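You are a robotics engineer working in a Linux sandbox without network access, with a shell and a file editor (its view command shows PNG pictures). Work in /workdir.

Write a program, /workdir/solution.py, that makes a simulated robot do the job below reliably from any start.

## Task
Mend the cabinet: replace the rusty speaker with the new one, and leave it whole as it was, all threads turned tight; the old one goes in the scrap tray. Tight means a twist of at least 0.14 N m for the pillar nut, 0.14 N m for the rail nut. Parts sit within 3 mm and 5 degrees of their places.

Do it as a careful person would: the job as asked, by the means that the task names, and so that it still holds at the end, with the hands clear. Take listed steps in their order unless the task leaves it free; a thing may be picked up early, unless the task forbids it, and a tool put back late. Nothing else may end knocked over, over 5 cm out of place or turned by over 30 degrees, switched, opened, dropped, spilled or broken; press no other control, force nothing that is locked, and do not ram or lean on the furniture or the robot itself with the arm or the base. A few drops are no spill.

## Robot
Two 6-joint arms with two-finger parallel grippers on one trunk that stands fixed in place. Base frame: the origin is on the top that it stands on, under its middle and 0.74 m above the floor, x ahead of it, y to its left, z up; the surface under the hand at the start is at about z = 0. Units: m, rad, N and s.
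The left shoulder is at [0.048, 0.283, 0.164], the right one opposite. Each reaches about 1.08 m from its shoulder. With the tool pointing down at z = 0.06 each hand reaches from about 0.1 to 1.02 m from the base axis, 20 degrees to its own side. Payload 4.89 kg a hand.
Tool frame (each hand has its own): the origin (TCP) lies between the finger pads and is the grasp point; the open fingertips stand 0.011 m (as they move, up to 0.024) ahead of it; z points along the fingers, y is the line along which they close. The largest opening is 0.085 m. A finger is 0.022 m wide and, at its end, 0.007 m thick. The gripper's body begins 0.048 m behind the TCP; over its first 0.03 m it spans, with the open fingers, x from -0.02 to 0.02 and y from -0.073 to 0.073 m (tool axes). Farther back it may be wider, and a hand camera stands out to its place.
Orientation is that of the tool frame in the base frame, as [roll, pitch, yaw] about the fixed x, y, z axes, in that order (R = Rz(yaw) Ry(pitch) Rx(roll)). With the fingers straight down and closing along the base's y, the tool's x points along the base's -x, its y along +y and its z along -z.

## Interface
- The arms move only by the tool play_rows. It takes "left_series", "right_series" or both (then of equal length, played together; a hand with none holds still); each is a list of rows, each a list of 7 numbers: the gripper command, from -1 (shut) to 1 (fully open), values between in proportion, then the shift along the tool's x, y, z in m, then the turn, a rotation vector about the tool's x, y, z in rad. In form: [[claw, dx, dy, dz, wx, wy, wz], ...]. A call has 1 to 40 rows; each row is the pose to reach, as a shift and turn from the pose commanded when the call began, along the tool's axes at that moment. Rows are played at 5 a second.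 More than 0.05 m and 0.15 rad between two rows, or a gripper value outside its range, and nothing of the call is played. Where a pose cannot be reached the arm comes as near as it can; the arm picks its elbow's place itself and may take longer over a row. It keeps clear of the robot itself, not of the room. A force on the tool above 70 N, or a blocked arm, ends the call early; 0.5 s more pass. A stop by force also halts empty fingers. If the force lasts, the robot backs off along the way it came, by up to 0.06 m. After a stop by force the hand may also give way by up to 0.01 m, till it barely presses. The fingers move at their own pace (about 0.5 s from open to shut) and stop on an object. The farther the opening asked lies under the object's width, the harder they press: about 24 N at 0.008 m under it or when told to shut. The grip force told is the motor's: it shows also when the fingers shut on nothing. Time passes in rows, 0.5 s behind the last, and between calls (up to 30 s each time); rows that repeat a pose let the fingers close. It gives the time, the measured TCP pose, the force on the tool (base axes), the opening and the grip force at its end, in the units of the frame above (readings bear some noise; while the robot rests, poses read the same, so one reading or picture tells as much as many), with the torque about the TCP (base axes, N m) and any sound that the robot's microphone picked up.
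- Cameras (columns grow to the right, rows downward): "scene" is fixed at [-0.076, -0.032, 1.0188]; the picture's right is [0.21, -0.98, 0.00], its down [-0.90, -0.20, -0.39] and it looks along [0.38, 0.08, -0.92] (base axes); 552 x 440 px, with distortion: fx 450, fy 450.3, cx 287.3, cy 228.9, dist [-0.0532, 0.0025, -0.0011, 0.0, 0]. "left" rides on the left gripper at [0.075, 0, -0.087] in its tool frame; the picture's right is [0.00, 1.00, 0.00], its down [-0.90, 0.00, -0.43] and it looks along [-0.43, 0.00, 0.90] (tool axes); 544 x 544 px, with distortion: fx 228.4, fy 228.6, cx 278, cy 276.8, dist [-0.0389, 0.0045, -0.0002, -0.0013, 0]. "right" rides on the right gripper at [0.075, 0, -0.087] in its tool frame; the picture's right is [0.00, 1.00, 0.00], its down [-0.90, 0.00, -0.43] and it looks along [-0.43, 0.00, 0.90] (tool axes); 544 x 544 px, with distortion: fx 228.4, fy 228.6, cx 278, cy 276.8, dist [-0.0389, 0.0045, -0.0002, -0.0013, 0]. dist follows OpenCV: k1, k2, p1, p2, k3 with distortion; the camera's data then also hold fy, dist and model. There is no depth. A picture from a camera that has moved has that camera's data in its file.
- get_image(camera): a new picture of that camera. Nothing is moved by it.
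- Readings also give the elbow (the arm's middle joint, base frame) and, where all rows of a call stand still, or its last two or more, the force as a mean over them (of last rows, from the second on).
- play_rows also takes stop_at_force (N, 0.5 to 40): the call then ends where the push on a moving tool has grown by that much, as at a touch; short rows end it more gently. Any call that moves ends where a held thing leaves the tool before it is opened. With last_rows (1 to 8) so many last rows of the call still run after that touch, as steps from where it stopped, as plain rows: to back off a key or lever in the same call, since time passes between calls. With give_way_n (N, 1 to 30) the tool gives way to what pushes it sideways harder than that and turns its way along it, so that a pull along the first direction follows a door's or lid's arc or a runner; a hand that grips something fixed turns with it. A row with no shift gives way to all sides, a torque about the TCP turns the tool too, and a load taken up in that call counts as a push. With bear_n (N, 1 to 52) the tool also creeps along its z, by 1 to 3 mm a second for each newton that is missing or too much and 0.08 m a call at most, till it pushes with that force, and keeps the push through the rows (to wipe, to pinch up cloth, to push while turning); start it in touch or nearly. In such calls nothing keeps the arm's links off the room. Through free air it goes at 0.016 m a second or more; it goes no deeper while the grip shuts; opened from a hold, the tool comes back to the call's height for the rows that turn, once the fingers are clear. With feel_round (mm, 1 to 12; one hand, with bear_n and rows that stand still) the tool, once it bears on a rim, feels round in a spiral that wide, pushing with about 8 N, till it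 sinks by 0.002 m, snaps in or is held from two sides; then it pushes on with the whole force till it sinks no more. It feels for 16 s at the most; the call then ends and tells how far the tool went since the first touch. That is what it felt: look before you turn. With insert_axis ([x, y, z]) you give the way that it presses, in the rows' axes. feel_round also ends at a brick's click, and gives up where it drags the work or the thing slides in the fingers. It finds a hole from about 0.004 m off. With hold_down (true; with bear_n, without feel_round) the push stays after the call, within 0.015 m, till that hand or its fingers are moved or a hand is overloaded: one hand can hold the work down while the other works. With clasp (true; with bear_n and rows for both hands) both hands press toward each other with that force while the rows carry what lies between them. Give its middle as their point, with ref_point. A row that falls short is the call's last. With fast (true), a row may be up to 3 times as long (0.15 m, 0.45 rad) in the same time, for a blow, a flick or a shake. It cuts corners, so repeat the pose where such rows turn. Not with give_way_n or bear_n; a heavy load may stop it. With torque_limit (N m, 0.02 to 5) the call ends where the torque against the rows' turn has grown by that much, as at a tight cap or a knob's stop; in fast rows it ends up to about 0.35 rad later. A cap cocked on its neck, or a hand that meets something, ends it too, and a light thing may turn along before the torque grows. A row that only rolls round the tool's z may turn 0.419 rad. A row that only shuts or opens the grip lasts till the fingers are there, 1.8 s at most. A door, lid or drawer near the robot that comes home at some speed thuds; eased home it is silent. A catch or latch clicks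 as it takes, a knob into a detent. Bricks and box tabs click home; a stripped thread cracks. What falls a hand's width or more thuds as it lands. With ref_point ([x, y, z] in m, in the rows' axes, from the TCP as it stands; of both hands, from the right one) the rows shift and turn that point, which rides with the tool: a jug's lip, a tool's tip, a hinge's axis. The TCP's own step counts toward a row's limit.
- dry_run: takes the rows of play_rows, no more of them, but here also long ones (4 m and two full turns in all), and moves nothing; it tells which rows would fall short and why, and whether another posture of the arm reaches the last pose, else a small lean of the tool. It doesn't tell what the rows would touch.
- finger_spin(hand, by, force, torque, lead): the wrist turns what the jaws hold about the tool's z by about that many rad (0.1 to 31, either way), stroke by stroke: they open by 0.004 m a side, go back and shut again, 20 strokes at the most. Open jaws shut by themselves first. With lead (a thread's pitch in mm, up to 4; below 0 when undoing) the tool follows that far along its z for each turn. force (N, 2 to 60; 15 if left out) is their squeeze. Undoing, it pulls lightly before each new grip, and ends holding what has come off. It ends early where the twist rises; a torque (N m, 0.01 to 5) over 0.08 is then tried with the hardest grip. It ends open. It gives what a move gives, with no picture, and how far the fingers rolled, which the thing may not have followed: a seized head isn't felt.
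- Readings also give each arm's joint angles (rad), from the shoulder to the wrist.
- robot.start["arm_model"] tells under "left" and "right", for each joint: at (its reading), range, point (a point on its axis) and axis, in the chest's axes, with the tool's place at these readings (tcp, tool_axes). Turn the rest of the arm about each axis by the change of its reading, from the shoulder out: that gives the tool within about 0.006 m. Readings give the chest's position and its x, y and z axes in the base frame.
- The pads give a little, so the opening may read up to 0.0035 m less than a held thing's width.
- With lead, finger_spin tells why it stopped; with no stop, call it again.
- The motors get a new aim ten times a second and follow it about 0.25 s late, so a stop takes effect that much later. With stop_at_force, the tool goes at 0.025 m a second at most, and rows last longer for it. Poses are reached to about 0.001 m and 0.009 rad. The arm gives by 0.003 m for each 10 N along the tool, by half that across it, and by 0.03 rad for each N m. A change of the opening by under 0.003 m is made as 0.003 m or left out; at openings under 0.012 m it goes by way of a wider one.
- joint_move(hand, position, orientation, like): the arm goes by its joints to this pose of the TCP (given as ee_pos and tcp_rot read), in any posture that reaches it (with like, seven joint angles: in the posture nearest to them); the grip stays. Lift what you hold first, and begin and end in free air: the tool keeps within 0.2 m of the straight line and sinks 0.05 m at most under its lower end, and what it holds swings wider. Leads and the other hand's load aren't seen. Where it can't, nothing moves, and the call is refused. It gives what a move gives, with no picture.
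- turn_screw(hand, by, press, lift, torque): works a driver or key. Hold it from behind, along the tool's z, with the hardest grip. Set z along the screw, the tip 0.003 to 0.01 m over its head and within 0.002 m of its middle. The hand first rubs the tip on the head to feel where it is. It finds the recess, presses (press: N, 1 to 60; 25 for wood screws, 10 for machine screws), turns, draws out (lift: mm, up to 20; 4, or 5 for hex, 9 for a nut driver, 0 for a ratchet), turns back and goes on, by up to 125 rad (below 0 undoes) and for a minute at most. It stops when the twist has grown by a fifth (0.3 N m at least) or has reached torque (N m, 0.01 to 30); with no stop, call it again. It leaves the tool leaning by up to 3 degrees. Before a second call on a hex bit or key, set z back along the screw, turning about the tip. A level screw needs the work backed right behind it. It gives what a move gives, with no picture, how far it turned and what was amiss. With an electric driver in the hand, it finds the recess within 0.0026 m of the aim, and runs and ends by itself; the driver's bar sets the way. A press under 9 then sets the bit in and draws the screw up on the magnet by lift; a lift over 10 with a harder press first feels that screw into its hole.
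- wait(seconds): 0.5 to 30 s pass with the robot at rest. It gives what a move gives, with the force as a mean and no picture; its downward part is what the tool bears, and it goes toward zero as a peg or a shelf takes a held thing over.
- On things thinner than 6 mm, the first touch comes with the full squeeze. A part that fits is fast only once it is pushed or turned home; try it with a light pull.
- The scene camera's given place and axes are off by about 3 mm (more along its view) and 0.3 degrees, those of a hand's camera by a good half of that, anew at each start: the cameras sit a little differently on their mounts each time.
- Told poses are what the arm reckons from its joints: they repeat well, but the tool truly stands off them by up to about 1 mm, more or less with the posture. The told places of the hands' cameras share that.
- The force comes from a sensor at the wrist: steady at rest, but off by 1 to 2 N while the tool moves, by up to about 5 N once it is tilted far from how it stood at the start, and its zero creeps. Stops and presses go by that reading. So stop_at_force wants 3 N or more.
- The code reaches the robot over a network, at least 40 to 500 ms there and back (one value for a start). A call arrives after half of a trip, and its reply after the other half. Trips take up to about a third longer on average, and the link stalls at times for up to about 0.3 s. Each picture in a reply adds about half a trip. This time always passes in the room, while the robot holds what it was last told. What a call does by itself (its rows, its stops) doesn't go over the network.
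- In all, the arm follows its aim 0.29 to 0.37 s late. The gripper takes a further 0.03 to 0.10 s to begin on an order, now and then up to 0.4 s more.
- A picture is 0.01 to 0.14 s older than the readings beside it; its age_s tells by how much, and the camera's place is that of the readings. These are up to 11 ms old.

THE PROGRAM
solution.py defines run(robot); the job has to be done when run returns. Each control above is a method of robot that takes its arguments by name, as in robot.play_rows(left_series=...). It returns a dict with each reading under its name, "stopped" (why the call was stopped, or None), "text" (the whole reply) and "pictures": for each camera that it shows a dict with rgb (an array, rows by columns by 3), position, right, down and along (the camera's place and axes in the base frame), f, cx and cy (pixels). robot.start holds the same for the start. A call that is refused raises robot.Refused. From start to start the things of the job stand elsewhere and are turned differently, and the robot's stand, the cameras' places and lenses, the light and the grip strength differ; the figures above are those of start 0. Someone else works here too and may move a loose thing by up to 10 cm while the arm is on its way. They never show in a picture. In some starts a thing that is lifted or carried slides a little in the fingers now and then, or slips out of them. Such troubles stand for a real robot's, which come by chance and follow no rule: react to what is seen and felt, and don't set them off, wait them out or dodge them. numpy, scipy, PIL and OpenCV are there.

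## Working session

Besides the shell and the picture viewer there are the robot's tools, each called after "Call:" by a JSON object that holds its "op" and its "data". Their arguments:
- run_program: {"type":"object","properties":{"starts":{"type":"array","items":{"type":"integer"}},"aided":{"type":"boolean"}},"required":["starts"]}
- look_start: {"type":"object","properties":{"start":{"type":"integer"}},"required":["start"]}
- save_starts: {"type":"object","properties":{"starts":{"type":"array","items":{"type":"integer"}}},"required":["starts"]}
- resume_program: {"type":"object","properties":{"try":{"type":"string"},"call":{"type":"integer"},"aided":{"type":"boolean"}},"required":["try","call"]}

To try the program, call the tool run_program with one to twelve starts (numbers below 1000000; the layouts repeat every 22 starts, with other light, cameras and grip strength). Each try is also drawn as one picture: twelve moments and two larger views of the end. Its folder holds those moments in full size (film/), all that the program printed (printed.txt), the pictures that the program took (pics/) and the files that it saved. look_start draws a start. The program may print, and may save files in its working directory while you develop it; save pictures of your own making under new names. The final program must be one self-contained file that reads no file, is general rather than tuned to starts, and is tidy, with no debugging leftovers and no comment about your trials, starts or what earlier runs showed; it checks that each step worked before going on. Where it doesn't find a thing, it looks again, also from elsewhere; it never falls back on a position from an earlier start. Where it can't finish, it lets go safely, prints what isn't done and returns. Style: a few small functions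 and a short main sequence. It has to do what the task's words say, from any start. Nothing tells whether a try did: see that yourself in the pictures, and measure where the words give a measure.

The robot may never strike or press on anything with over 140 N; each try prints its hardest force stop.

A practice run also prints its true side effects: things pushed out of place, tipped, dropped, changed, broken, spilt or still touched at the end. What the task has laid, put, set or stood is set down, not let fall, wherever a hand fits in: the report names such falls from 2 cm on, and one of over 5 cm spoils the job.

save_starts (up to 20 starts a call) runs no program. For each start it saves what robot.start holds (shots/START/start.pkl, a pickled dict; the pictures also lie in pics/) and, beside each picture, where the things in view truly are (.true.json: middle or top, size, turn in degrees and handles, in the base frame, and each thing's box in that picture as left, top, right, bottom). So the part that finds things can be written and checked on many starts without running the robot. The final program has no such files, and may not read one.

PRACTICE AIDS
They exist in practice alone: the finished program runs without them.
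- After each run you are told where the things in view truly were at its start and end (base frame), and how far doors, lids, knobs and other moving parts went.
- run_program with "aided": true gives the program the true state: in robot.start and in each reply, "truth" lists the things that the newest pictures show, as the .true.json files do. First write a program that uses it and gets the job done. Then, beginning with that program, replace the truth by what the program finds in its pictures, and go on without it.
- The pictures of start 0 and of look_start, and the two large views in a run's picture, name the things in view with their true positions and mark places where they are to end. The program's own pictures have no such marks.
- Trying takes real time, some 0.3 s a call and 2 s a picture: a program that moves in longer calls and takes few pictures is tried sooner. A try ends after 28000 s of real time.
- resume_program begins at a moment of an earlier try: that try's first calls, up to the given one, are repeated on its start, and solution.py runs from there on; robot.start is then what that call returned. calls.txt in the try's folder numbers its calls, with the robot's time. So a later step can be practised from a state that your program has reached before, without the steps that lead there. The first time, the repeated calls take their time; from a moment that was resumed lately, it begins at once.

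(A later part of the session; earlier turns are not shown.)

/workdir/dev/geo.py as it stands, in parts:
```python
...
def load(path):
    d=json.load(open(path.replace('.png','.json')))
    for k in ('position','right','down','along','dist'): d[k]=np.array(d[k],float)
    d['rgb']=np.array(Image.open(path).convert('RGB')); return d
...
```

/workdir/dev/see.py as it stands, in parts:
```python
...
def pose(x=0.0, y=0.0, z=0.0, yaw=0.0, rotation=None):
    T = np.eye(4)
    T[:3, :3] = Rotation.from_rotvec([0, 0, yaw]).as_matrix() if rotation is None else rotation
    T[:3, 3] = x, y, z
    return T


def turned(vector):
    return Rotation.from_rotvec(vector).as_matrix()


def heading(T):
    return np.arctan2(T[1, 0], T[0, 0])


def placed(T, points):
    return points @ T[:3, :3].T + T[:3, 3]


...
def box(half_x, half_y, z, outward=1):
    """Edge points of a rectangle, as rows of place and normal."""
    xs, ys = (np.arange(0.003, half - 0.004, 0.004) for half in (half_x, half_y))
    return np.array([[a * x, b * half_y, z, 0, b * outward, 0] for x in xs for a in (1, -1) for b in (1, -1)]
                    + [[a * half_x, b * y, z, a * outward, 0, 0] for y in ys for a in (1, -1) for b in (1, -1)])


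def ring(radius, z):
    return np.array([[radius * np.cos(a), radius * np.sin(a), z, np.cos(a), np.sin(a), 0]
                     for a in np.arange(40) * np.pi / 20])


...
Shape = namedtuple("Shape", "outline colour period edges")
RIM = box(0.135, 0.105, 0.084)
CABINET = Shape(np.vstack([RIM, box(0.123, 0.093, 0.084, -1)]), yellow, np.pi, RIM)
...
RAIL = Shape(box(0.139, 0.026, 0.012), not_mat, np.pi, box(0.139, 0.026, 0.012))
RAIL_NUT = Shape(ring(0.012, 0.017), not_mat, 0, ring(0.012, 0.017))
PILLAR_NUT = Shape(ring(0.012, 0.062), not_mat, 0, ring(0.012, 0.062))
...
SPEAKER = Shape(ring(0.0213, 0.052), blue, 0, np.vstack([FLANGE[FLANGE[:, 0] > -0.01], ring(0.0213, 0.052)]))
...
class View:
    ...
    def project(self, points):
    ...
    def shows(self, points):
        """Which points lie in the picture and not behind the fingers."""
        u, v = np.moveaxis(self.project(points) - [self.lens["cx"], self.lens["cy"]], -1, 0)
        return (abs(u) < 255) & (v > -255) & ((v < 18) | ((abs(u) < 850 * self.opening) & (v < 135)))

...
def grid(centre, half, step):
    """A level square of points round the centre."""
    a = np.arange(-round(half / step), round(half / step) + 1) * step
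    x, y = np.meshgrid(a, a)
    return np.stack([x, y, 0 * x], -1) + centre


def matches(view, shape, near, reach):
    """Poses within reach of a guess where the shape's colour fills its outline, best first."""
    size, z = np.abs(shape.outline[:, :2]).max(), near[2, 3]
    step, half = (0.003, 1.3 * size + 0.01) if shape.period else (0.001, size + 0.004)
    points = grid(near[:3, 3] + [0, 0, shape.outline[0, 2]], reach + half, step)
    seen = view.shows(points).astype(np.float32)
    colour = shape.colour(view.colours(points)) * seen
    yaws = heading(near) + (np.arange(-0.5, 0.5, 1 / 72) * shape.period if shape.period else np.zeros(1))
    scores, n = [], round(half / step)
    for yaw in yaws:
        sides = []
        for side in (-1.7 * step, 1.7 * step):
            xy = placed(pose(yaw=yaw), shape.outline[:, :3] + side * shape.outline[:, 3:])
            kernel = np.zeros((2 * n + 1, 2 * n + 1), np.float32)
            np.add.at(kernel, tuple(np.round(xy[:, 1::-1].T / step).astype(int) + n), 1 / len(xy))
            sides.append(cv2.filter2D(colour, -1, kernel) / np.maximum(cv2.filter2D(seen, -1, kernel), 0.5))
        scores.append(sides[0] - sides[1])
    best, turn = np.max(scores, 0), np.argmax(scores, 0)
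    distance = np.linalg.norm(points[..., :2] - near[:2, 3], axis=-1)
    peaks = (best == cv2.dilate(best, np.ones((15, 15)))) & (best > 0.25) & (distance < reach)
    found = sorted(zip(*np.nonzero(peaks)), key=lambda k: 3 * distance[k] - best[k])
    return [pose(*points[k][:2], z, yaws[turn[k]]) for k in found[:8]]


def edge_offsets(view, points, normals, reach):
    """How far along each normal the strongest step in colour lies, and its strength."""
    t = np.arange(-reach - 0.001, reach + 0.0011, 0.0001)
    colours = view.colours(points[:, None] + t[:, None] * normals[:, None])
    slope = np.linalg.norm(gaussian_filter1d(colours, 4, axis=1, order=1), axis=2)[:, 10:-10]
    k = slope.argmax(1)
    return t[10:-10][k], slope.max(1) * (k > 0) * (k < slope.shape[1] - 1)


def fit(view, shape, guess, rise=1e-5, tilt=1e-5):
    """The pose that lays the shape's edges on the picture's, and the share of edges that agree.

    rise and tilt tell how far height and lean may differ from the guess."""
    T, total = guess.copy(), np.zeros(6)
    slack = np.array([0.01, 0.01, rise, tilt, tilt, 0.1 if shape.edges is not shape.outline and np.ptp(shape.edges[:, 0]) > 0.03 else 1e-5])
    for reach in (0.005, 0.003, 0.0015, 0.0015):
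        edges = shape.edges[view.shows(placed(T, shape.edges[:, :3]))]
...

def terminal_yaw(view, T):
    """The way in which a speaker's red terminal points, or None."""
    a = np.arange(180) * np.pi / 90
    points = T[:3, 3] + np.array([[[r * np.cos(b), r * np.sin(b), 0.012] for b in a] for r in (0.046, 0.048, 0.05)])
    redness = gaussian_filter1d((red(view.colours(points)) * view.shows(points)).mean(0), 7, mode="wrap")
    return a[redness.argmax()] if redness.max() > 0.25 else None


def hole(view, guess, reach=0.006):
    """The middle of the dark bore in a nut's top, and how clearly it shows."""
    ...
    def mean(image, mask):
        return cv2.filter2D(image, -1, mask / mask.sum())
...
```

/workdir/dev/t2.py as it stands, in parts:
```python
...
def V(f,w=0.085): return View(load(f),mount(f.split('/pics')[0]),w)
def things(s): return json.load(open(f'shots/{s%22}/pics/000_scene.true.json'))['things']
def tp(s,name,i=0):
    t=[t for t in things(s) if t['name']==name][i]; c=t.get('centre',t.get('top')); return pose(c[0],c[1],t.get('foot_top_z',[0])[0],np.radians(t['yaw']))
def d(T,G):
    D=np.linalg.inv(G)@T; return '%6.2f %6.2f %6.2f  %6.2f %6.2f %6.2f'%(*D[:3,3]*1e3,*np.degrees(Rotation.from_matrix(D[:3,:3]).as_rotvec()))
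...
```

View /workdir/tmp/m1.png

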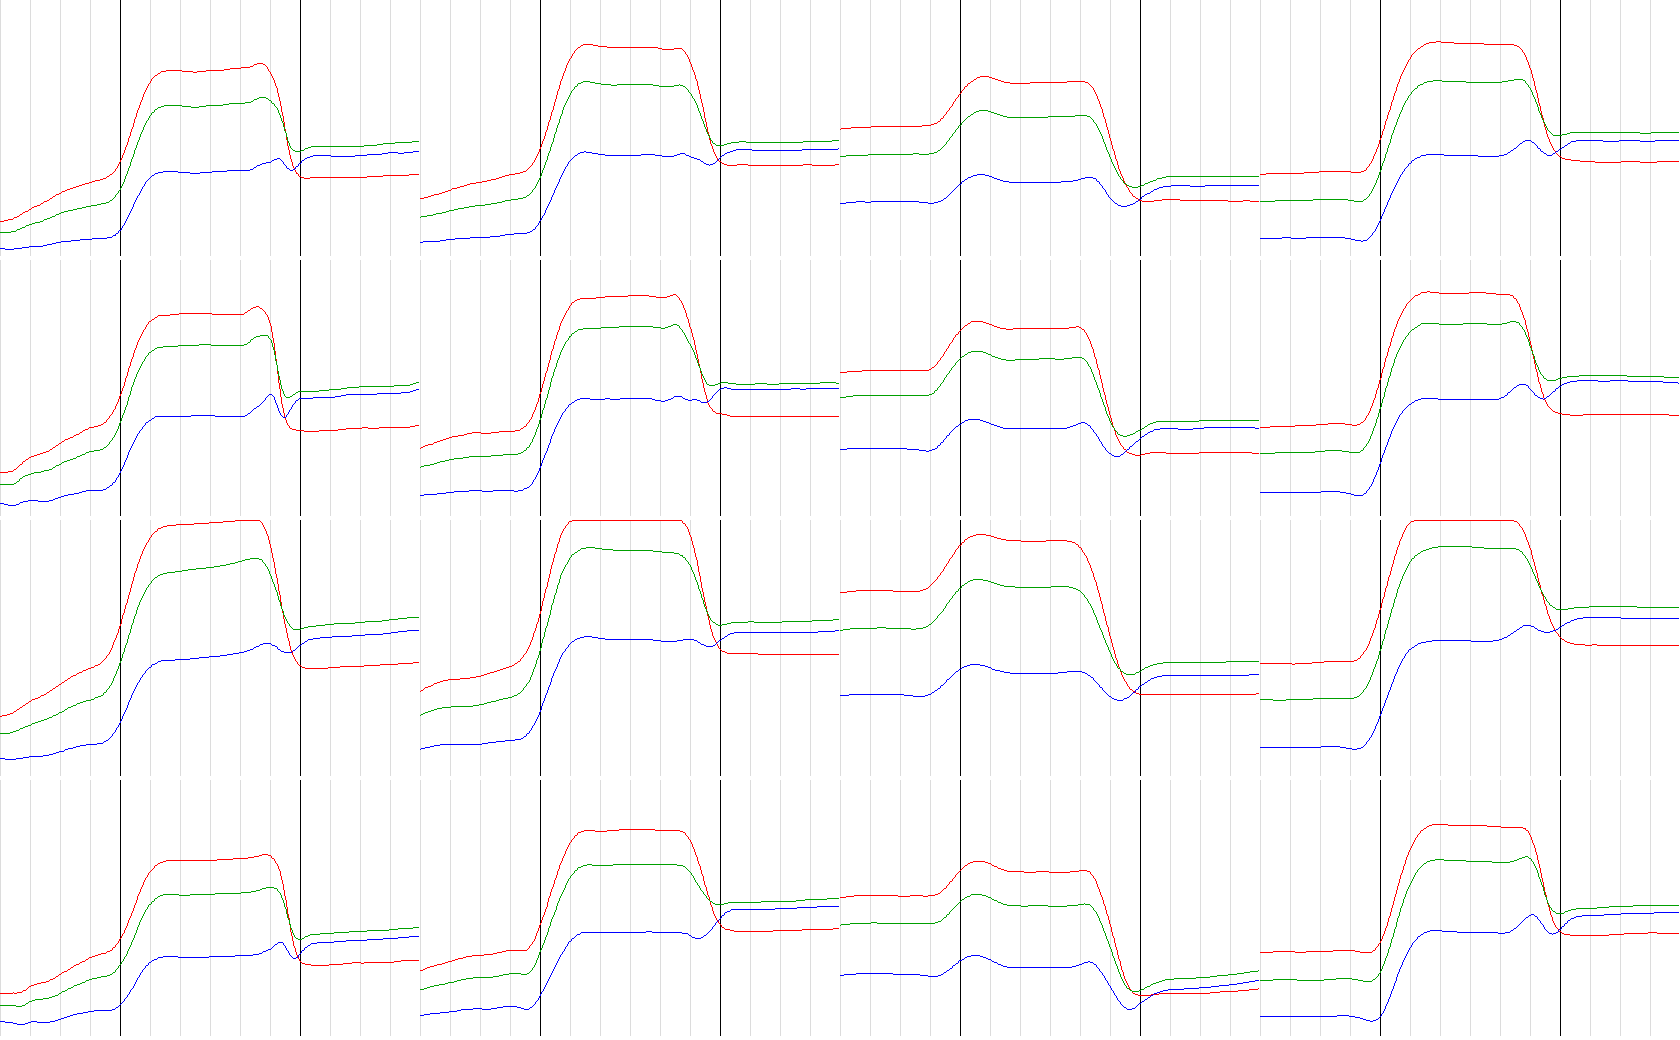

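```bash
cd /workdir; python3 - <<'EOF'
import re
s=open('dev/see.py').read()
a=s.index('def matches('); b=s.index('def terminal_yaw(')
s=s[:a]+'''def matches(view, shape, near, reach):
    """Poses within reach of a guess where the shape's colour fills its outline, likeliest first."""
    size = np.linalg.norm(shape.outline[:, :2], axis=1).max()
    step = 0.003 if shape.period else 0.001
    n = int(size / step) + 4
    points = grid(near[:3, 3] + [0, 0, shape.outline[0, 2]], reach + size, step)
    colour = shape.colour(view.colours(points)) * view.shows(points)
    yaws = heading(near) + (np.arange(-0.5, 0.5, 1 / 72) * shape.period if shape.period else np.zeros(1))
    scores = []
    for yaw in yaws:
        kernel = np.zeros((2 * n + 1, 2 * n + 1), np.float32)
        for side in (-1, 1):
            xy = placed(pose(yaw=yaw), shape.outline[:, :3] + 1.7 * step * side * shape.outline[:, 3:])
            np.add.at(kernel, tuple(np.round(xy[:, 1::-1].T / step).astype(int) + n), -side / len(xy))
        scores.append(cv2.filter2D(colour, -1, kernel))
    best, turn = np.max(scores, 0), np.argmax(scores, 0)
    distance = np.linalg.norm(points[..., :2] - near[:2, 3], axis=-1)
    peaks = (best == cv2.dilate(best, np.ones((15, 15)))) & (best > 0.25) & (distance < reach)
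    found = sorted(zip(*np.nonzero(peaks)), key=lambda k: 2 * distance[k] - best[k])
    return [pose(*points[k][:2], near[2, 3], yaws[turn[k]]) for k in found[:8]]


def edge_offsets(view, points, normals, reach, pixel):
    """How far along each normal the strongest step in colour lies, and whether there is one."""
    t = np.arange(-8 * (reach + 2), 8 * (reach + 2) + 1) * pixel / 8
    colours = view.colours(points[:, None] + t[:, None] * normals[:, None])
    slope = np.linalg.norm(gaussian_filter1d(colours, 6, axis=1, order=1), axis=2)[:, 16:-16]
    k = slope.argmax(1)
    return t[16:-16][k], (slope.max(1) > 0.6) & (k > 0) & (k < slope.shape[1] - 1)


def fit(view, shape, guess, rise=1e-5, lean=1e-5):
    """The pose that lays the shape's edges on the picture's, and the share of edges that agree.

    rise and lean tell how far height and tilt may differ from the guess."""
    T, total = guess.copy(), np.zeros(6)
    slack = np.array([0.01, 0.01, rise, lean, lean, 0.1])
    for reach in (6, 4, 2, 2):
        edges = shape.edges[view.shows(placed(T, shape.edges[:, :3]))]
        if len(edges) < 0.3 * len(shape.edges):
            return T, 0.0
        points, normals = placed(T, edges[:, :3]), edges[:, 3:] @ T[:3, :3].T
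        rays = points - view.camera[:3, 3]
        pixel = np.median(np.linalg.norm(rays, axis=1)) / view.lens["f"]
        offset, clear = edge_offsets(view, points, normals, reach, pixel)
        along = normals - np.outer((normals * rays).sum(1) / (rays @ T[:3, 2]), T[:3, 2])
        A, change = np.hstack([along, np.cross(points - T[:3, 3], along)]), np.zeros(6)
        for width in np.geomspace(reach, reach / 3, 6) * pixel:
            weight = clear / (1 + ((offset - A @ change) / width) ** 2) ** 2 / pixel ** 2
            change = np.linalg.solve(A.T * weight @ A + np.diag(slack ** -2), A.T * weight @ offset - total / slack ** 2)
        T, total = pose(*T[:3, 3] + change[:3], rotation=turned(change[3:]) @ T[:3, :3]), total + change
    return T, np.mean(clear & (abs(offset - A @ change) < pixel))


'''+s[b:]
s=s.replace('RIM = box(0.135, 0.105, 0.084)','RIM = box(0.1338, 0.1032, 0.084)')
open('dev/see.py','w').write(s)
EOF
python3 dev/t2.py | cut -c1-150; python3 - <<'EOF'
import json,numpy as np
o=[];p=[]
for s in range(22):
    T=json.load(open(f'shots/{s}/pics/000_scene.true.json'))['things']
    r=[t['centre'] for t in T if t['name']=='rail nut']
    if len(r)==2: o.append(np.linalg.norm(np.subtract(*r)))
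print(np.mean(o)/2,len(o))
EOF
```

```text
005_start10  1 2.19 cab   0.00  -1.98  -0.00   -0.00   0.00  -0.27 0.84  tray 1   0.67  -1.72   0.00   -0.00   0.00  -0.16 0.88
     spk 007_right.png 1 0.27  -1.59   1.57   0.00    0.00   0.00  -2.00 |  -0.47  -0.46  -0.00    0.00   0.00  -0.12 0.70
     none 010_right.png
     spk 024_right.png 1 0.25   1.90  -0.62   0.00    0.00   0.00  -2.00 |   0.87  -2.68  -0.00   -0.00  -0.00   0.15 0.53
     none 028_right.png
005_start11  1 2.01 cab   2.62   0.82  -0.00    0.00   0.00   0.15 0.74  tray 1   4.11  -0.45  -0.00   -0.00  -0.00   0.20 0.88
     spk 007_right.png 1 0.25   1.87  -0.72   0.00    0.00   0.00   1.00 |   2.94  -8.42   0.00    0.00   0.00   0.49 0.58
     spk 010_right.png 1 0.25   0.72   1.87   0.00    0.00   0.00  -1.00 |   1.91   2.86  -0.00    0.00  -0.00  -0.47 0.74
     spk 025_right.png 1 0.25   2.23   0.22   0.00    0.00   0.00   1.00 |  -1.03  -0.19   0.00    0.00  -0.00   0.34 0.55
     none 029_right.png
005_start13  1 2.01 cab  -0.89  -1.42   0.00   -0.00   0.00  -0.24 0.63  tray 1  -1.67  -1.64   0.00    0.00   0.00  -0.02 0.90
     spk 007_right.png 1 0.25  -1.91  -5.03   0.00    0.00   0.00   3.00 |  -0.33 -16.51   0.00    0.00   0.00   0.79 0.51
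     none 010_right.png
     spk 024_right.png 1 0.25   2.02  -0.96   0.00    0.00   0.00   1.00 |   2.88  -0.16  -0.00   -0.00   0.00   0.40 0.70
     no terminal 028_right.png  -0.96  -2.02   0.00    0.00   0.00   1.05
005_start14  1 2.01 cab   2.41  -1.04  -0.00    0.00  -0.00   0.68 0.62  tray 1   3.57  -3.80  -0.00   -0.00  -0.00   0.17 0.90
     spk 007_right.png 1 0.25   0.65  -3.55   0.00    0.00   0.00   2.00 |   0.36 -11.42  -0.00   -0.00  -0.00   0.49 0.54
     none 010_right.png
     spk 024_right.png 1 0.24   1.41  -0.02   0.00    0.00   0.00  -2.00 |   1.08  -1.83   0.00   -0.00  -0.00  -0.30 0.55
     none 028_right.png
005_start18  1 2.01 cab   1.69  -1.80   0.00   -0.00  -0.00  -0.04 0.89  tray 1   2.04  -2.02   0.00   -0.00   0.00  -0.31 0.81
     spk 007_right.png 1 0.25   0.07  -2.00   0.00    0.00   0.00  -0.00 |   0.94  -1.30   0.00    0.00  -0.00  -1.64 0.72
     none 010_right.png
     spk 024_right.png 1 0.25  -0.03   1.00   0.00    0.00   0.00   2.00 |   1.06   1.55  -0.00   -0.00   0.00   0.30 0.59
     none 028_right.png
005_start2   1 1.98 cab   0.08  -0.22   0.00   -0.00  -0.00   0.23 0.60  tray 1  -4.21  -1.36   0.00    0.00   0.00   0.13 0.53
     spk 007_right.png 1 0.24  -1.80  -6.46   0.00    0.00   0.00   3.00 |  -3.02 -14.71   0.00    0.00  -0.00  -3.35 0.60
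     none 010_right.png
     spk 024_right.png 1 0.24  -0.98  -0.19   0.00    0.00   0.00   1.00 |   0.49   0.50   0.00    0.00  -0.00   0.25 0.66
     none 028_right.png
005_start20  1 2.01 cab  -0.66  -4.02   0.00    0.00   0.00  -0.21 0.89  tray 1   1.07  -4.39   0.00    0.00   0.00  -0.02 0.89
     spk 007_right.png 1 0.24  -2.80  -4.15   0.00    0.00   0.00   2.00 |  -2.11 -12.82  -0.00   -0.00  -0.00   0.82 0.54
     none 010_right.png
     spk 025_right.png 1 0.25   2.76  -3.07   0.00    0.00   0.00  -0.00 |   2.69  -2.79   0.00    0.00  -0.00   0.20 0.57
     none 029_right.png
005_start21  1 1.99 cab   2.55  -2.15  -0.00   -0.00  -0.00   0.12 0.87  tray 1   4.02  -4.88  -0.00   -0.00  -0.00   0.20 0.91
     spk 007_right.png 1 0.24   3.14  -0.35   0.00    0.00   0.00  -2.00 |   6.48   4.26  -0.00   -0.00   0.00   3.57 0.34
     none 010_right.png
     spk 025_right.png 1 0.25   4.12  -0.15   0.00    0.00   0.00  -0.00 |   2.30   1.04  -0.00   -0.00  -0.00  -0.20 0.52
     none 028_right.png
005_start3   1 2.00 cab   1.34  -0.31  -0.00   -0.00   0.00   0.34 0.86  tray 1   2.72  -0.09  -0.00   -0.00  -0.00   0.15 0.88
     spk 007_right.png 1 0.24   1.84  -0.78   0.00    0.00   0.00   1.00 |   2.43  -8.84   0.00    0.00  -0.00   0.33 0.65
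     none 010_right.png
     spk 024_right.png 1 0.25  -0.00  -0.00   0.00    0.00   0.00  -1.00 |  -0.47   0.19  -0.00   -0.00  -0.00   0.01 0.60
     none 028_right.png
005_start5   1 1.92 cab  -4.11   1.36  -0.00    0.00   0.00   0.24 0.75  tray 1  -0.71   0.28   0.00    0.00   0.00   0.15 0.81
     spk 007_right.png 1 0.24  -1.96  -0.38   0.00    0.00   0.00   5.00 |  -2.08  -8.54   0.00    0.00  -0.00  -0.78 0.57
     no terminal 010_right.png  -3.93  -0.76   0.00    0.00   0.00  11.05
     spk 025_right.png 1 0.24  -1.17   0.79   0.00    0.00   0.00  -1.00 |  -1.16   0.11   0.00   -0.00  -0.00   0.26 0.50
     none 028_right.png
005_start7   1 2.01 cab   0.08  -3.64   0.00    0.00  -0.00  -0.46 0.88  tray 1  -0.06  -2.41   0.00   -0.00   0.00  -0.14 0.80
     spk 007_right.png 1 0.25  -2.37  -3.52   0.00    0.00   0.00   1.00 |  -0.34  -3.45  -0.00    0.00   0.00   0.10 0.68
     none 010_right.png
     spk 024_right.png 1 0.25   0.19  -0.98   0.00    0.00   0.00   1.00 |   1.08  -0.21  -0.00   -0.00   0.00  -0.22 0.72
     none 028_right.png
005_start9   1 2.05 cab  -0.47  -1.79   0.00    0.00  -0.00   0.18 0.92  tray 1   0.34  -2.27   0.00    0.00   0.00   0.19 0.85
     spk 007_right.png 1 0.20  -1.87  -3.67   0.00    0.00   0.00   3.00 |  -2.71 -12.23   0.00    0.00  -0.00   2.62 0.47
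     none 010_right.png
     spk 025_right.png 1 0.19   0.75  -1.20   0.00    0.00   0.00   1.00 |   1.08  -1.08  -0.00   -0.00   0.00  -0.13 0.67
     none 029_right.png
006_start0   1 1.64 cab   0.27   0.03  -0.00   -0.00   0.00   0.23 0.89  tray 1   1.27  -0.67   0.00   -0.00   0.00   0.04 0.85
     spk 007_right.png 1 0.20  -0.88   0.47   0.00    0.00   0.00  -0.00 |   6.72   0.07  -0.00   -0.00   0.00   8.35 0.42
006_start1   1 1.46 cab   0.21  -0.22  -0.00   -0.00   0.00  -0.40 0.86  tray 1   1.55  -0.86   0.00   -0.00   0.00  -0.02 0.83
     spk 007_right.png 1 0.19   0.42  -1.96   0.00    0.00   0.00   4.00 |  -1.49  -9.56   0.00    0.00  -0.00  -2.96 0.60
006_start2   1 1.82 cab  -0.53   0.16  -0.00   -0.00   0.00   0.31 0.90  tray 1  -0.97  -0.67   0.00   -0.00   0.00   0.16 0.72
     spk 007_right.png 1 0.28  -1.39  -3.33   0.00    0.00   0.00   3.00 |  -2.60 -11.48   0.00    0.00  -0.00  -3.36 0.58
006_start3   1 2.11 cab   1.01  -0.67   0.00    0.00   0.00   0.12 0.89  tray 1   0.96   1.07   0.00    0.00   0.00  -0.26 0.89
     spk 007_right.png 1 0.27  -0.92   0.39   0.00    0.00   0.00   1.00 |  -4.23 -10.33   0.00    0.00   0.00   7.06 0.60
0.128968400418616 22
```

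```bash
cd /workdir; sed -i 's/0\.0213/0.0198/g; s/for reach in (6, 4, 2, 2)/for reach in (4, 3, 2, 2)/' dev/see.py; cat >> dev/t2.py <<'EOF'
def overlay(v,shape,T,half=None,sc=3):
    P=placed(T,shape.edges[:,:3]); P=P[v.shows(P)]; uv=v.project(P); c=uv.mean(0).astype(int); half=half or int(np.ptp(uv,axis=0).max()/2+15)
    im=cv2.warpAffine(v.rgb,np.array([[200/half,0,200-c[0]*200/half],[0,200/half,200-c[1]*200/half]]),(400,400),flags=cv2.INTER_CUBIC).clip(0,255).astype(np.uint8)[...,::-1].copy()
    for p in (uv-c)*200/half+200: cv2.circle(im,(int(p[0]*16),int(p[1]*16)),20,(255,0,255),-1,cv2.LINE_AA,4)
    return im
def sheet(ims,cols=4,out='tmp/m1.png'):
    ims=list(ims)+[0*ims[0]]*(-len(ims)%cols); cv2.imwrite(out,np.vstack([np.hstack(ims[i:i+cols]) for i in range(0,len(ims),cols)]))
def resid(v,shape,T):
    e=shape.edges[v.shows(placed(T,shape.edges[:,:3]))]; P=placed(T,e[:,:3]); px=np.median(np.linalg.norm(P-v.camera[:3,3],axis=1))/228
    o,c=edge_offsets(v,P,e[:,3:]@T[:3,:3].T,2,px); return e[c],o[c]*1e3
EOF
cat > dev/t4.py <<'EOF'
from t2 import *
ims=[]
for run in sorted(glob.glob('runs/005_*')):
    s=int(run.split('start')[1]); f=sorted(glob.glob(run+'/pics/*right.png'))[3]
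    v=V(f); M=matches(v,SPEAKER,pose(0.05,0.2,0,-1.57),0.12); T0=pose(*M[0][:3,3],terminal_yaw(v,M[0])); T,q=fit(v,SPEAKER,T0,rise=0.003)
    e,o=resid(v,SPEAKER,T); lab=e[:,2]>0.04
    print(run,d(T,tp(s,'new speaker')),'%.2f'%q,'label %.2f sd %.2f'%(np.median(o[lab]),o[lab].std()),[round(np.median(o[~lab&(e[:,k]==g)]),2) for k,g in ((3,1),(4,1),(4,-1))])
    ims.append(overlay(v,SPEAKER,T))
sheet(ims)
EOF
python3 dev/t4.py
```

```text
runs/005_start10   0.84  -2.30  -1.01   -0.00   0.00  -0.06 0.99 label 0.11 sd 0.10 [np.float64(0.11), np.float64(-0.17), np.float64(-0.11)]
runs/005_start11  -1.11   1.25  -2.81   -0.00   0.00   0.19 0.99 label 0.11 sd 0.09 [np.float64(0.0), np.float64(-0.17), np.float64(-0.17)]
runs/005_start13   2.99  -0.65   2.47    0.00  -0.00   0.51 0.91 label 0.11 sd 0.09 [np.float64(0.11), np.float64(-0.11), np.float64(-0.56)]
runs/005_start14   1.28  -1.81  -4.07   -0.00   0.00  -0.38 1.00 label 0.00 sd 0.16 [np.float64(-0.11), np.float64(-0.23), np.float64(0.06)]
runs/005_start18   0.88   1.36   0.85   -0.00  -0.00   0.37 0.91 label 0.11 sd 0.10 [np.float64(0.11), np.float64(-0.23), np.float64(-0.68)]
runs/005_start2   0.82  -0.04   3.80   -0.00  -0.00   0.30 0.91 label 0.11 sd 0.12 [np.float64(0.22), np.float64(-0.11), np.float64(-0.67)]
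runs/005_start20   2.77  -2.87   0.57   -0.00   0.00   0.16 1.00 label 0.11 sd 0.09 [np.float64(0.0), np.float64(0.0), np.float64(0.0)]
runs/005_start21   2.18  -0.69  -0.32    0.00  -0.00  -0.07 0.88 label 0.00 sd 0.09 [np.float64(0.11), np.float64(-0.06), np.float64(-0.9)]
runs/005_start3  -0.48   0.04  -1.35    0.00   0.00   0.02 1.00 label 0.11 sd 0.08 [np.float64(0.0), np.float64(-0.11), np.float64(-0.11)]
runs/005_start5  -1.41  -1.89  -2.36    0.00   0.00   0.38 0.87 label 0.00 sd 0.10 [np.float64(0.0), np.float64(-0.11), np.float64(-0.86)]
runs/005_start7   1.24  -0.60   2.28   -0.00   0.00  -0.10 0.89 label 0.11 sd 0.11 [np.float64(0.11), np.float64(-0.11), np.float64(-0.84)]
runs/005_start9   0.97  -1.42   1.29    0.00  -0.00   0.11 0.95 label 0.00 sd 0.11 [np.float64(0.11), np.float64(-0.11), np.float64(-0.17)]
```

View /workdir/tmp/m1.png

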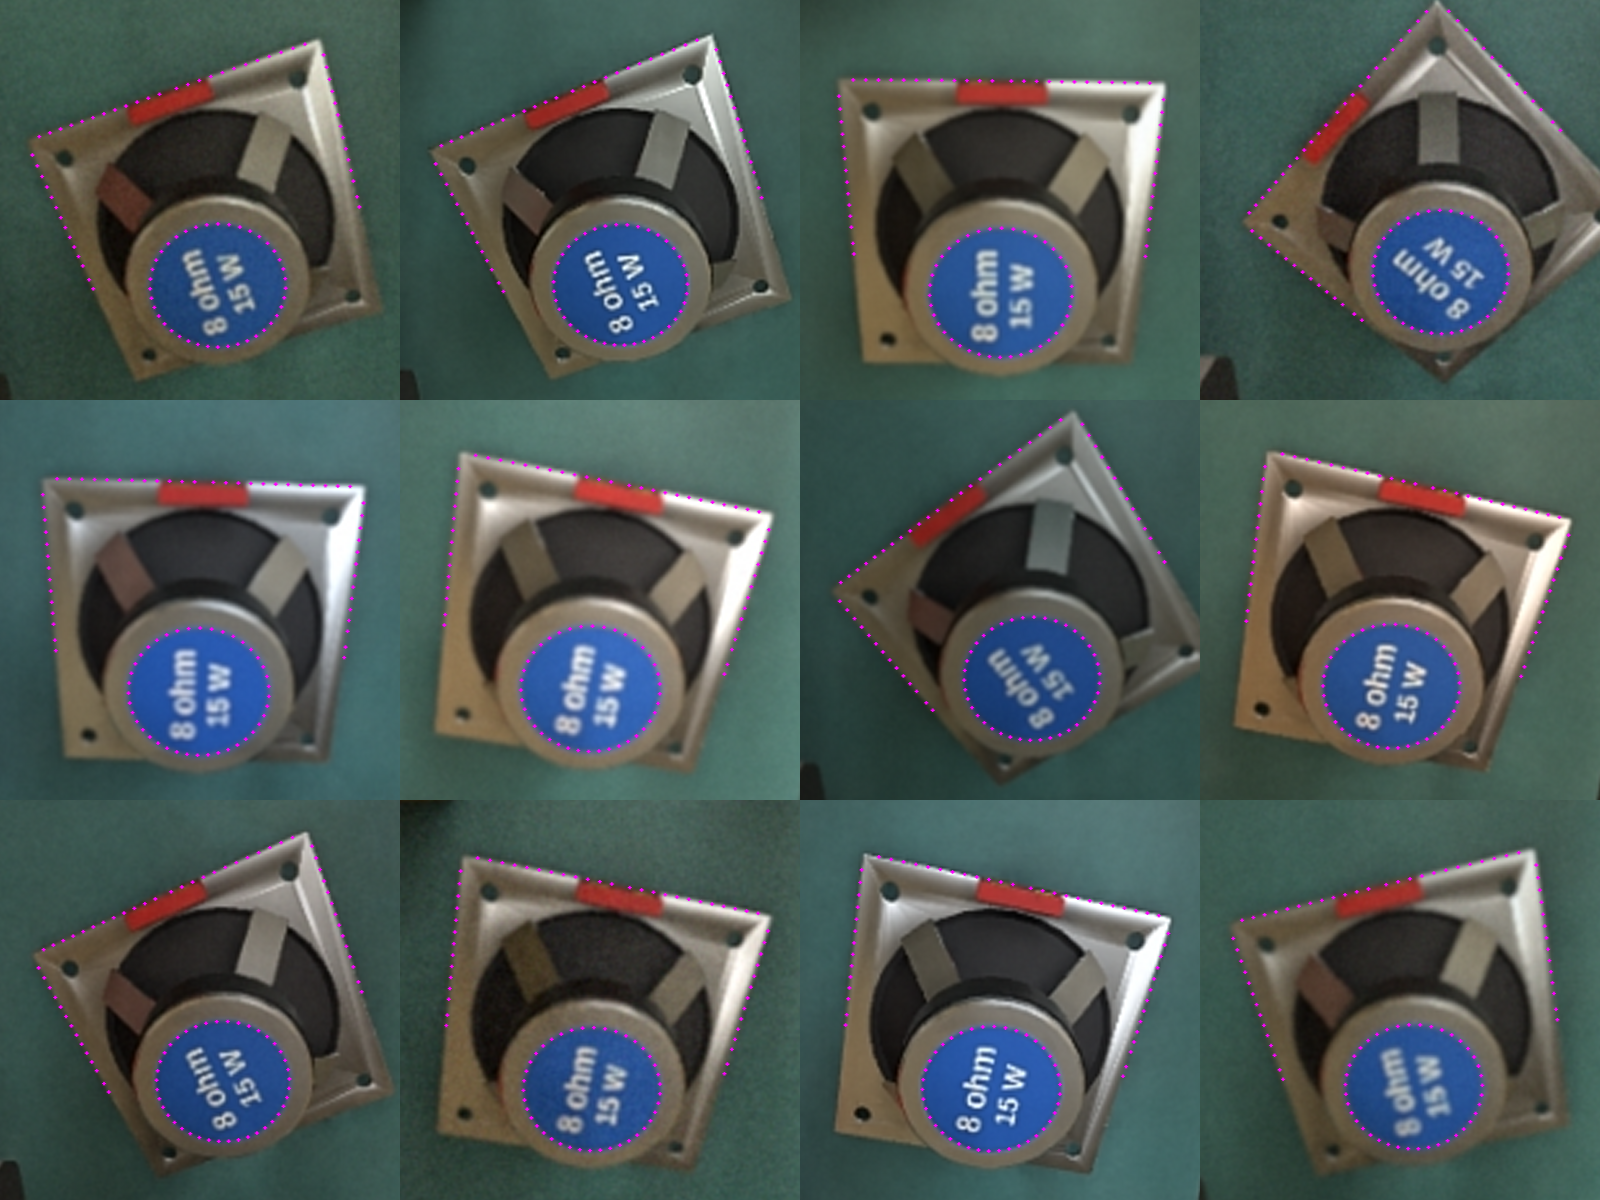

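```bash
cd /workdir; sed -i 's/0\.0198/0.02/g' dev/see.py; cat > dev/t5.py <<'EOF'
from t2 import *
ims=[]; R='runs/006_start1/pics/%03d_right.png'
G=tp(1,'back rail'); G[2,3]=0; ref=None
for n in (10,81,103,221,240,242,91,230):
    v=V(R%n,0.07); T,q=fit(v,CABINET,G); T,q=fit(v,CABINET,T)
    if n<200:
        H=np.array([hole(v,placed(T,np.array([x,y,0.081])))[0] for x,y in ((.042,.042),(.042,-.042),(-.042,-.042),(-.042,.042))])
        c=H.mean(0); dd=H[0]+H[1]-H[2]-H[3]; Th=pose(c[0],c[1],0,np.arctan2(dd[1],dd[0]))
    else:
        Th,_=fit(v,Shape(None,None,0,ring(0.043,0.016)),T,rise=0.003)
    print(n,np.round(v.hand[:3,3],3),'rim',d(T,G),'%.2f'%q,' holes vs rim',d(Th,T))
for n in (46,77,132,161,186,214):
    v=V(R%n,0.032); print(n,np.round(v.hand[:3,3],4))
    for name,sh in (('rail',RAIL_NUT),('pillar',PILLAR_NUT)):
        for M in matches(v,sh,pose(*v.hand[:2,3]),0.13):
            T,q=fit(v,sh,M,rise=0.05); h,e=hole(v,placed(T,np.array([0,0,sh.edges[0,2]])),0.003)
            if e>0.1: print('   ',name,np.round(T[:3,3]*1e3,1),'%.2f %.2f'%(q,e),np.round((h-T[:3,3])[:2]*1e3,2)); ims.append(overlay(v,sh,T))
for n in (99,101):
    v=V(R%n,0.07); M=matches(v,RAIL,pose(0.4,-0.5,0,-np.pi),0.12); T,q=fit(v,RAIL,M[0],rise=0.003); e,o=resid(v,RAIL,T); print(n,len(M),np.round(T[:3,3]*1e3,1),heading(T),q,[round(np.median(o[(e[:,k]==g)]),2) for k,g in ((3,1),(4,1),(4,-1))])
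for n in (86,89,91,94):
    v=V(R%n,0.052); T,q=fit(v,RAIL,v.hand@pose(-0.02,0,-0.022),rise=0.002,lean=0.05); print(n,d(T,v.hand),q); ims.append(overlay(v,RAIL,T))
for n in (226,228,230,233):
    v=V(R%n,0.052); T,q=fit(v,SPEAKER,v.hand@pose(0,0,-0.057),rise=0.002,lean=0.05); print(n,d(T,v.hand),q); ims.append(overlay(v,SPEAKER,T))
sheet([cv2.resize(i,(300,300),interpolation=cv2.INTER_AREA) for i in ims],6)
EOF
python3 dev/t5.py
```

```text
10 [ 0.204 -0.028  0.201] rim  -0.58  -0.12  -0.00   -0.00   0.00  -0.49 0.72  holes vs rim   0.34   0.24   0.00    0.00  -0.00   0.08
81 [ 0.205 -0.027  0.201] rim  -0.56  -0.31  -0.00    0.00   0.00  -0.50 0.73  holes vs rim   0.41   0.26   0.00   -0.00  -0.00   0.00
103 [ 0.205 -0.027  0.2  ] rim  -0.74  -0.33  -0.00   -0.00   0.00  -0.53 0.78  holes vs rim   0.48   0.25   0.00    0.00  -0.00  -0.00
221 [ 0.203 -0.028  0.2  ] rim  -0.26  -1.00  -0.00   -0.00   0.00  -0.42 0.77  holes vs rim   2.36   0.39   1.71    0.00   0.00  -0.00
240 [ 0.204 -0.028  0.2  ] rim  -0.16  -0.66  -0.00   -0.00   0.00  -0.46 0.78  holes vs rim   1.22   0.27   3.26   -0.00   0.00   0.00
242 [ 0.204 -0.028  0.12 ] rim   0.00  -0.00   0.00    0.00   0.00   0.00 0.00  holes vs rim   1.17  -0.51   2.49    0.00   0.00   0.00
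91 [ 0.202 -0.048  0.2  ] rim  -0.17  -0.31  -0.00   -0.00   0.00  -0.56 0.61  holes vs rim   0.69   0.76   0.00    0.00  -0.00   2.76
230 [ 0.205 -0.027  0.19 ] rim  -0.11  -0.59  -0.00    0.00   0.00  -0.40 0.70  holes vs rim   0.96   1.04   1.33    0.00   0.00  -0.00
46 [ 0.2398 -0.2804  0.0802]
    rail [ 236.1 -289.    16. ] 0.72 1.31 [1.02 1.5 ]
    pillar [ 230.9 -295.8  -11.8] 0.47 1.17 [2.95 0.45]
77 [ 0.2408 -0.3594  0.1808]
    rail [ 238.3 -364.2   12.8] 1.00 1.14 [0.71 1.2 ]
    rail [ 239.3 -285.1   -0.6] 0.72 0.23 [0.93 5.17]
    pillar [ 238.1 -364.9  -29.8] 1.00 1.13 [0.69 1.22]
    pillar [ 235.1 -303.8   -8.2] 0.74 0.78 [1.01 2.01]
132 [ 0.3198 -0.2801  0.1052]
    rail [ 240.7 -280.     0.4] 0.90 2.11 [-0.08  0.13]
    rail [ 240.7 -359.3    0. ] 0.95 2.43 [-0.03  0.03]
    rail [ 319.9 -280.    44. ] 0.95 1.50 [0.01 0.03]
    pillar [ 3.197e+02 -2.803e+02 -3.000e-01] 0.97 1.50 [0.05 0.02]
    pillar [ 249.9 -290.6  -19.3] 0.72 1.84 [-2.04  0.77]
    pillar [ 252.3 -356.7  -12.9] 0.57 2.15 [-2.53 -0.78]
161 [ 0.3199 -0.3604  0.104 ]
    rail [ 240.5 -360.    -0. ] 0.90 2.07 [-0.11  0.09]
    rail [ 320.  -360.    43.9] 0.93 1.47 [-0.09  0.02]
    rail [ 320.  -360.    43.8] 0.93 1.47 [-0.11  0.01]
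    pillar [ 319.9 -360.2   -0.8] 0.95 1.46 [-0.08  0.02]
    pillar [ 254.8 -375.2   -5.5] 0.65 1.58 [-2.97 -0.28]
    pillar [ 295.1 -480.9   -8.6] 0.15 0.89 [-4.18 -2.4 ]
186 [ 0.3899 -0.281   0.0844]
    rail [ 388.1 -244.6   -9.9] 0.21 0.15 [-1.32  2.87]
    pillar [ 3.199e+02 -2.806e+02  1.000e-01] 0.95 2.62 [0.01 0.  ]
    pillar [ 320.5 -359.8    0.6] 1.00 1.24 [-0.04 -0.04]
    pillar [ 394.6 -273.    -5.9] 0.28 1.54 [0.15 3.68]
    pillar [ 281.  -299.6    1.8] 0.57 0.42 [-4.31 -1.07]
214 [ 0.3889 -0.3602  0.0822]
    pillar [ 3.201e+02 -3.603e+02  2.000e-01] 0.93 2.67 [0.02 0.05]
    pillar [ 388.6 -360.6    6.7] 0.72 1.32 [-0.03 -0.16]
99 1 [ 409.6 -500.5   -2. ] 3.1394470179987333 0.881578947368421 [np.float64(-0.1), np.float64(0.0), np.float64(0.0)]
101 1 [ 420.5 -500.5   -1.7] 3.1399287364652912 1.0 [np.float64(0.08), np.float64(-0.16), np.float64(-0.16)]
86 -20.01   0.01 -23.76   -0.11  -0.17  -0.23 0.8356164383561644
89 -19.98   0.13 -23.44   -0.10  -0.21  -0.23 0.8611111111111112
91 -19.53   0.04 -23.68   -0.11  -0.40  -0.19 0.9444444444444444
94 -19.53   0.08 -24.09   -0.16  -0.39  -0.15 1.0
226   0.94  -0.19 -57.55   -0.14  -0.84  -0.16 0.9130434782608695
228   1.13   0.08 -56.86    0.14  -0.66  -0.02 0.8152173913043478
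230   0.86  -0.17 -57.20   -0.08  -0.56   0.04 0.8804347826086957
233   0.63  -0.29 -60.97   -0.21  -0.36  -0.17 0.9347826086956522
```

View /workdir/tmp/m1.png

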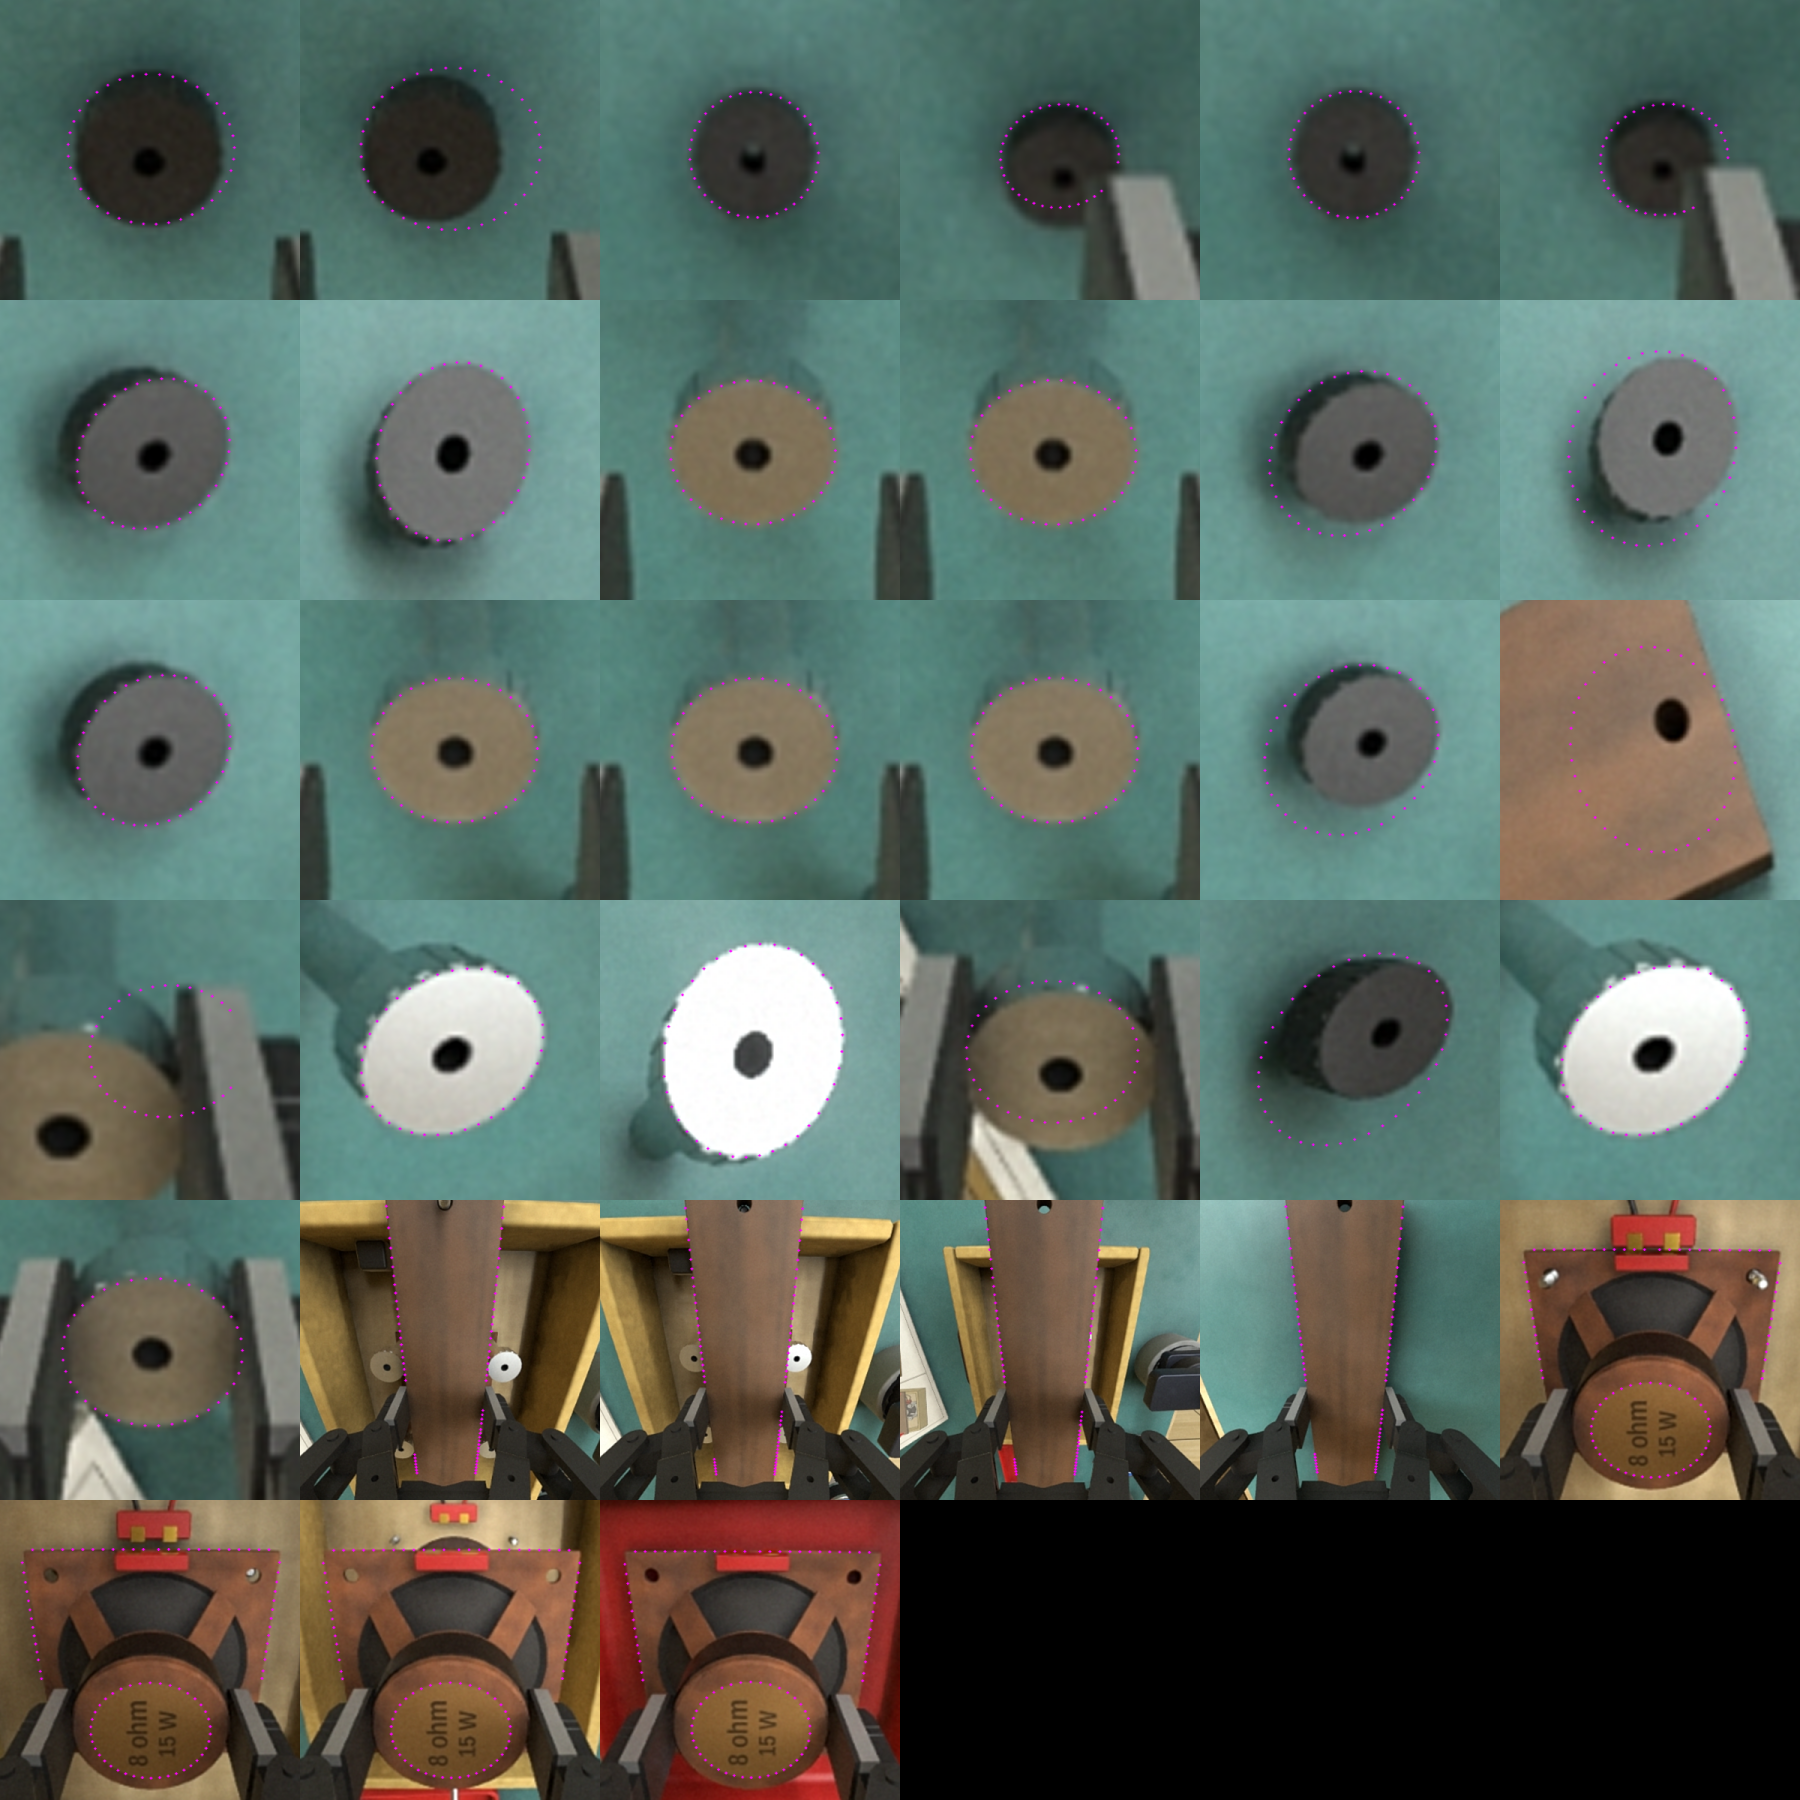

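```bash
cd /workdir; cat > dev/t6.py <<'EOF'
from t2 import *
im=np.full((1300,900,3),255,np.uint8)
def px(p): return (np.stack([p[...,0]+0.1,0.65-p[...,1]],-1)*1000).astype(np.int32)
for x in np.arange(0,0.8,0.1): cv2.line(im,tuple(px(np.array([x,-1]))),tuple(px(np.array([x,1]))),(220,220,220))
for y in np.arange(-0.6,0.7,0.1): cv2.line(im,tuple(px(np.array([-1,y]))),tuple(px(np.array([1,y]))),(220,220,220))
for s in range(22):
    for t in things(s):
        if t['name'] in('leaflet','practice cabinet','new speaker','scrap tray'):
            c=t.get('centre',t.get('top')); a,b=t['size'][0]/2,t['size'][1]/2
            cv2.polylines(im,[px(placed(pose(c[0],c[1],0,np.radians(t['yaw'])),np.array([[a,b,0],[a,-b,0],[-a,-b,0],[-a,b,0]])))],True,{'l':(0,0,0),'p':(0,150,200),'n':(255,0,0),'s':(0,0,255)}[t['name'][0]])
for c,r in (((0.06,-0.42),80),((0.06,-0.42),225),((0.06,0.42),80),((0,0),50)): cv2.circle(im,tuple(px(np.array(c))),r,(120,120,120))
cv2.imwrite('tmp/m1.png',cv2.resize(im,None,fx=0.7,fy=0.7,interpolation=cv2.INTER_AREA))
EOF
python3 dev/t6.py
```

```text
(no output)
```

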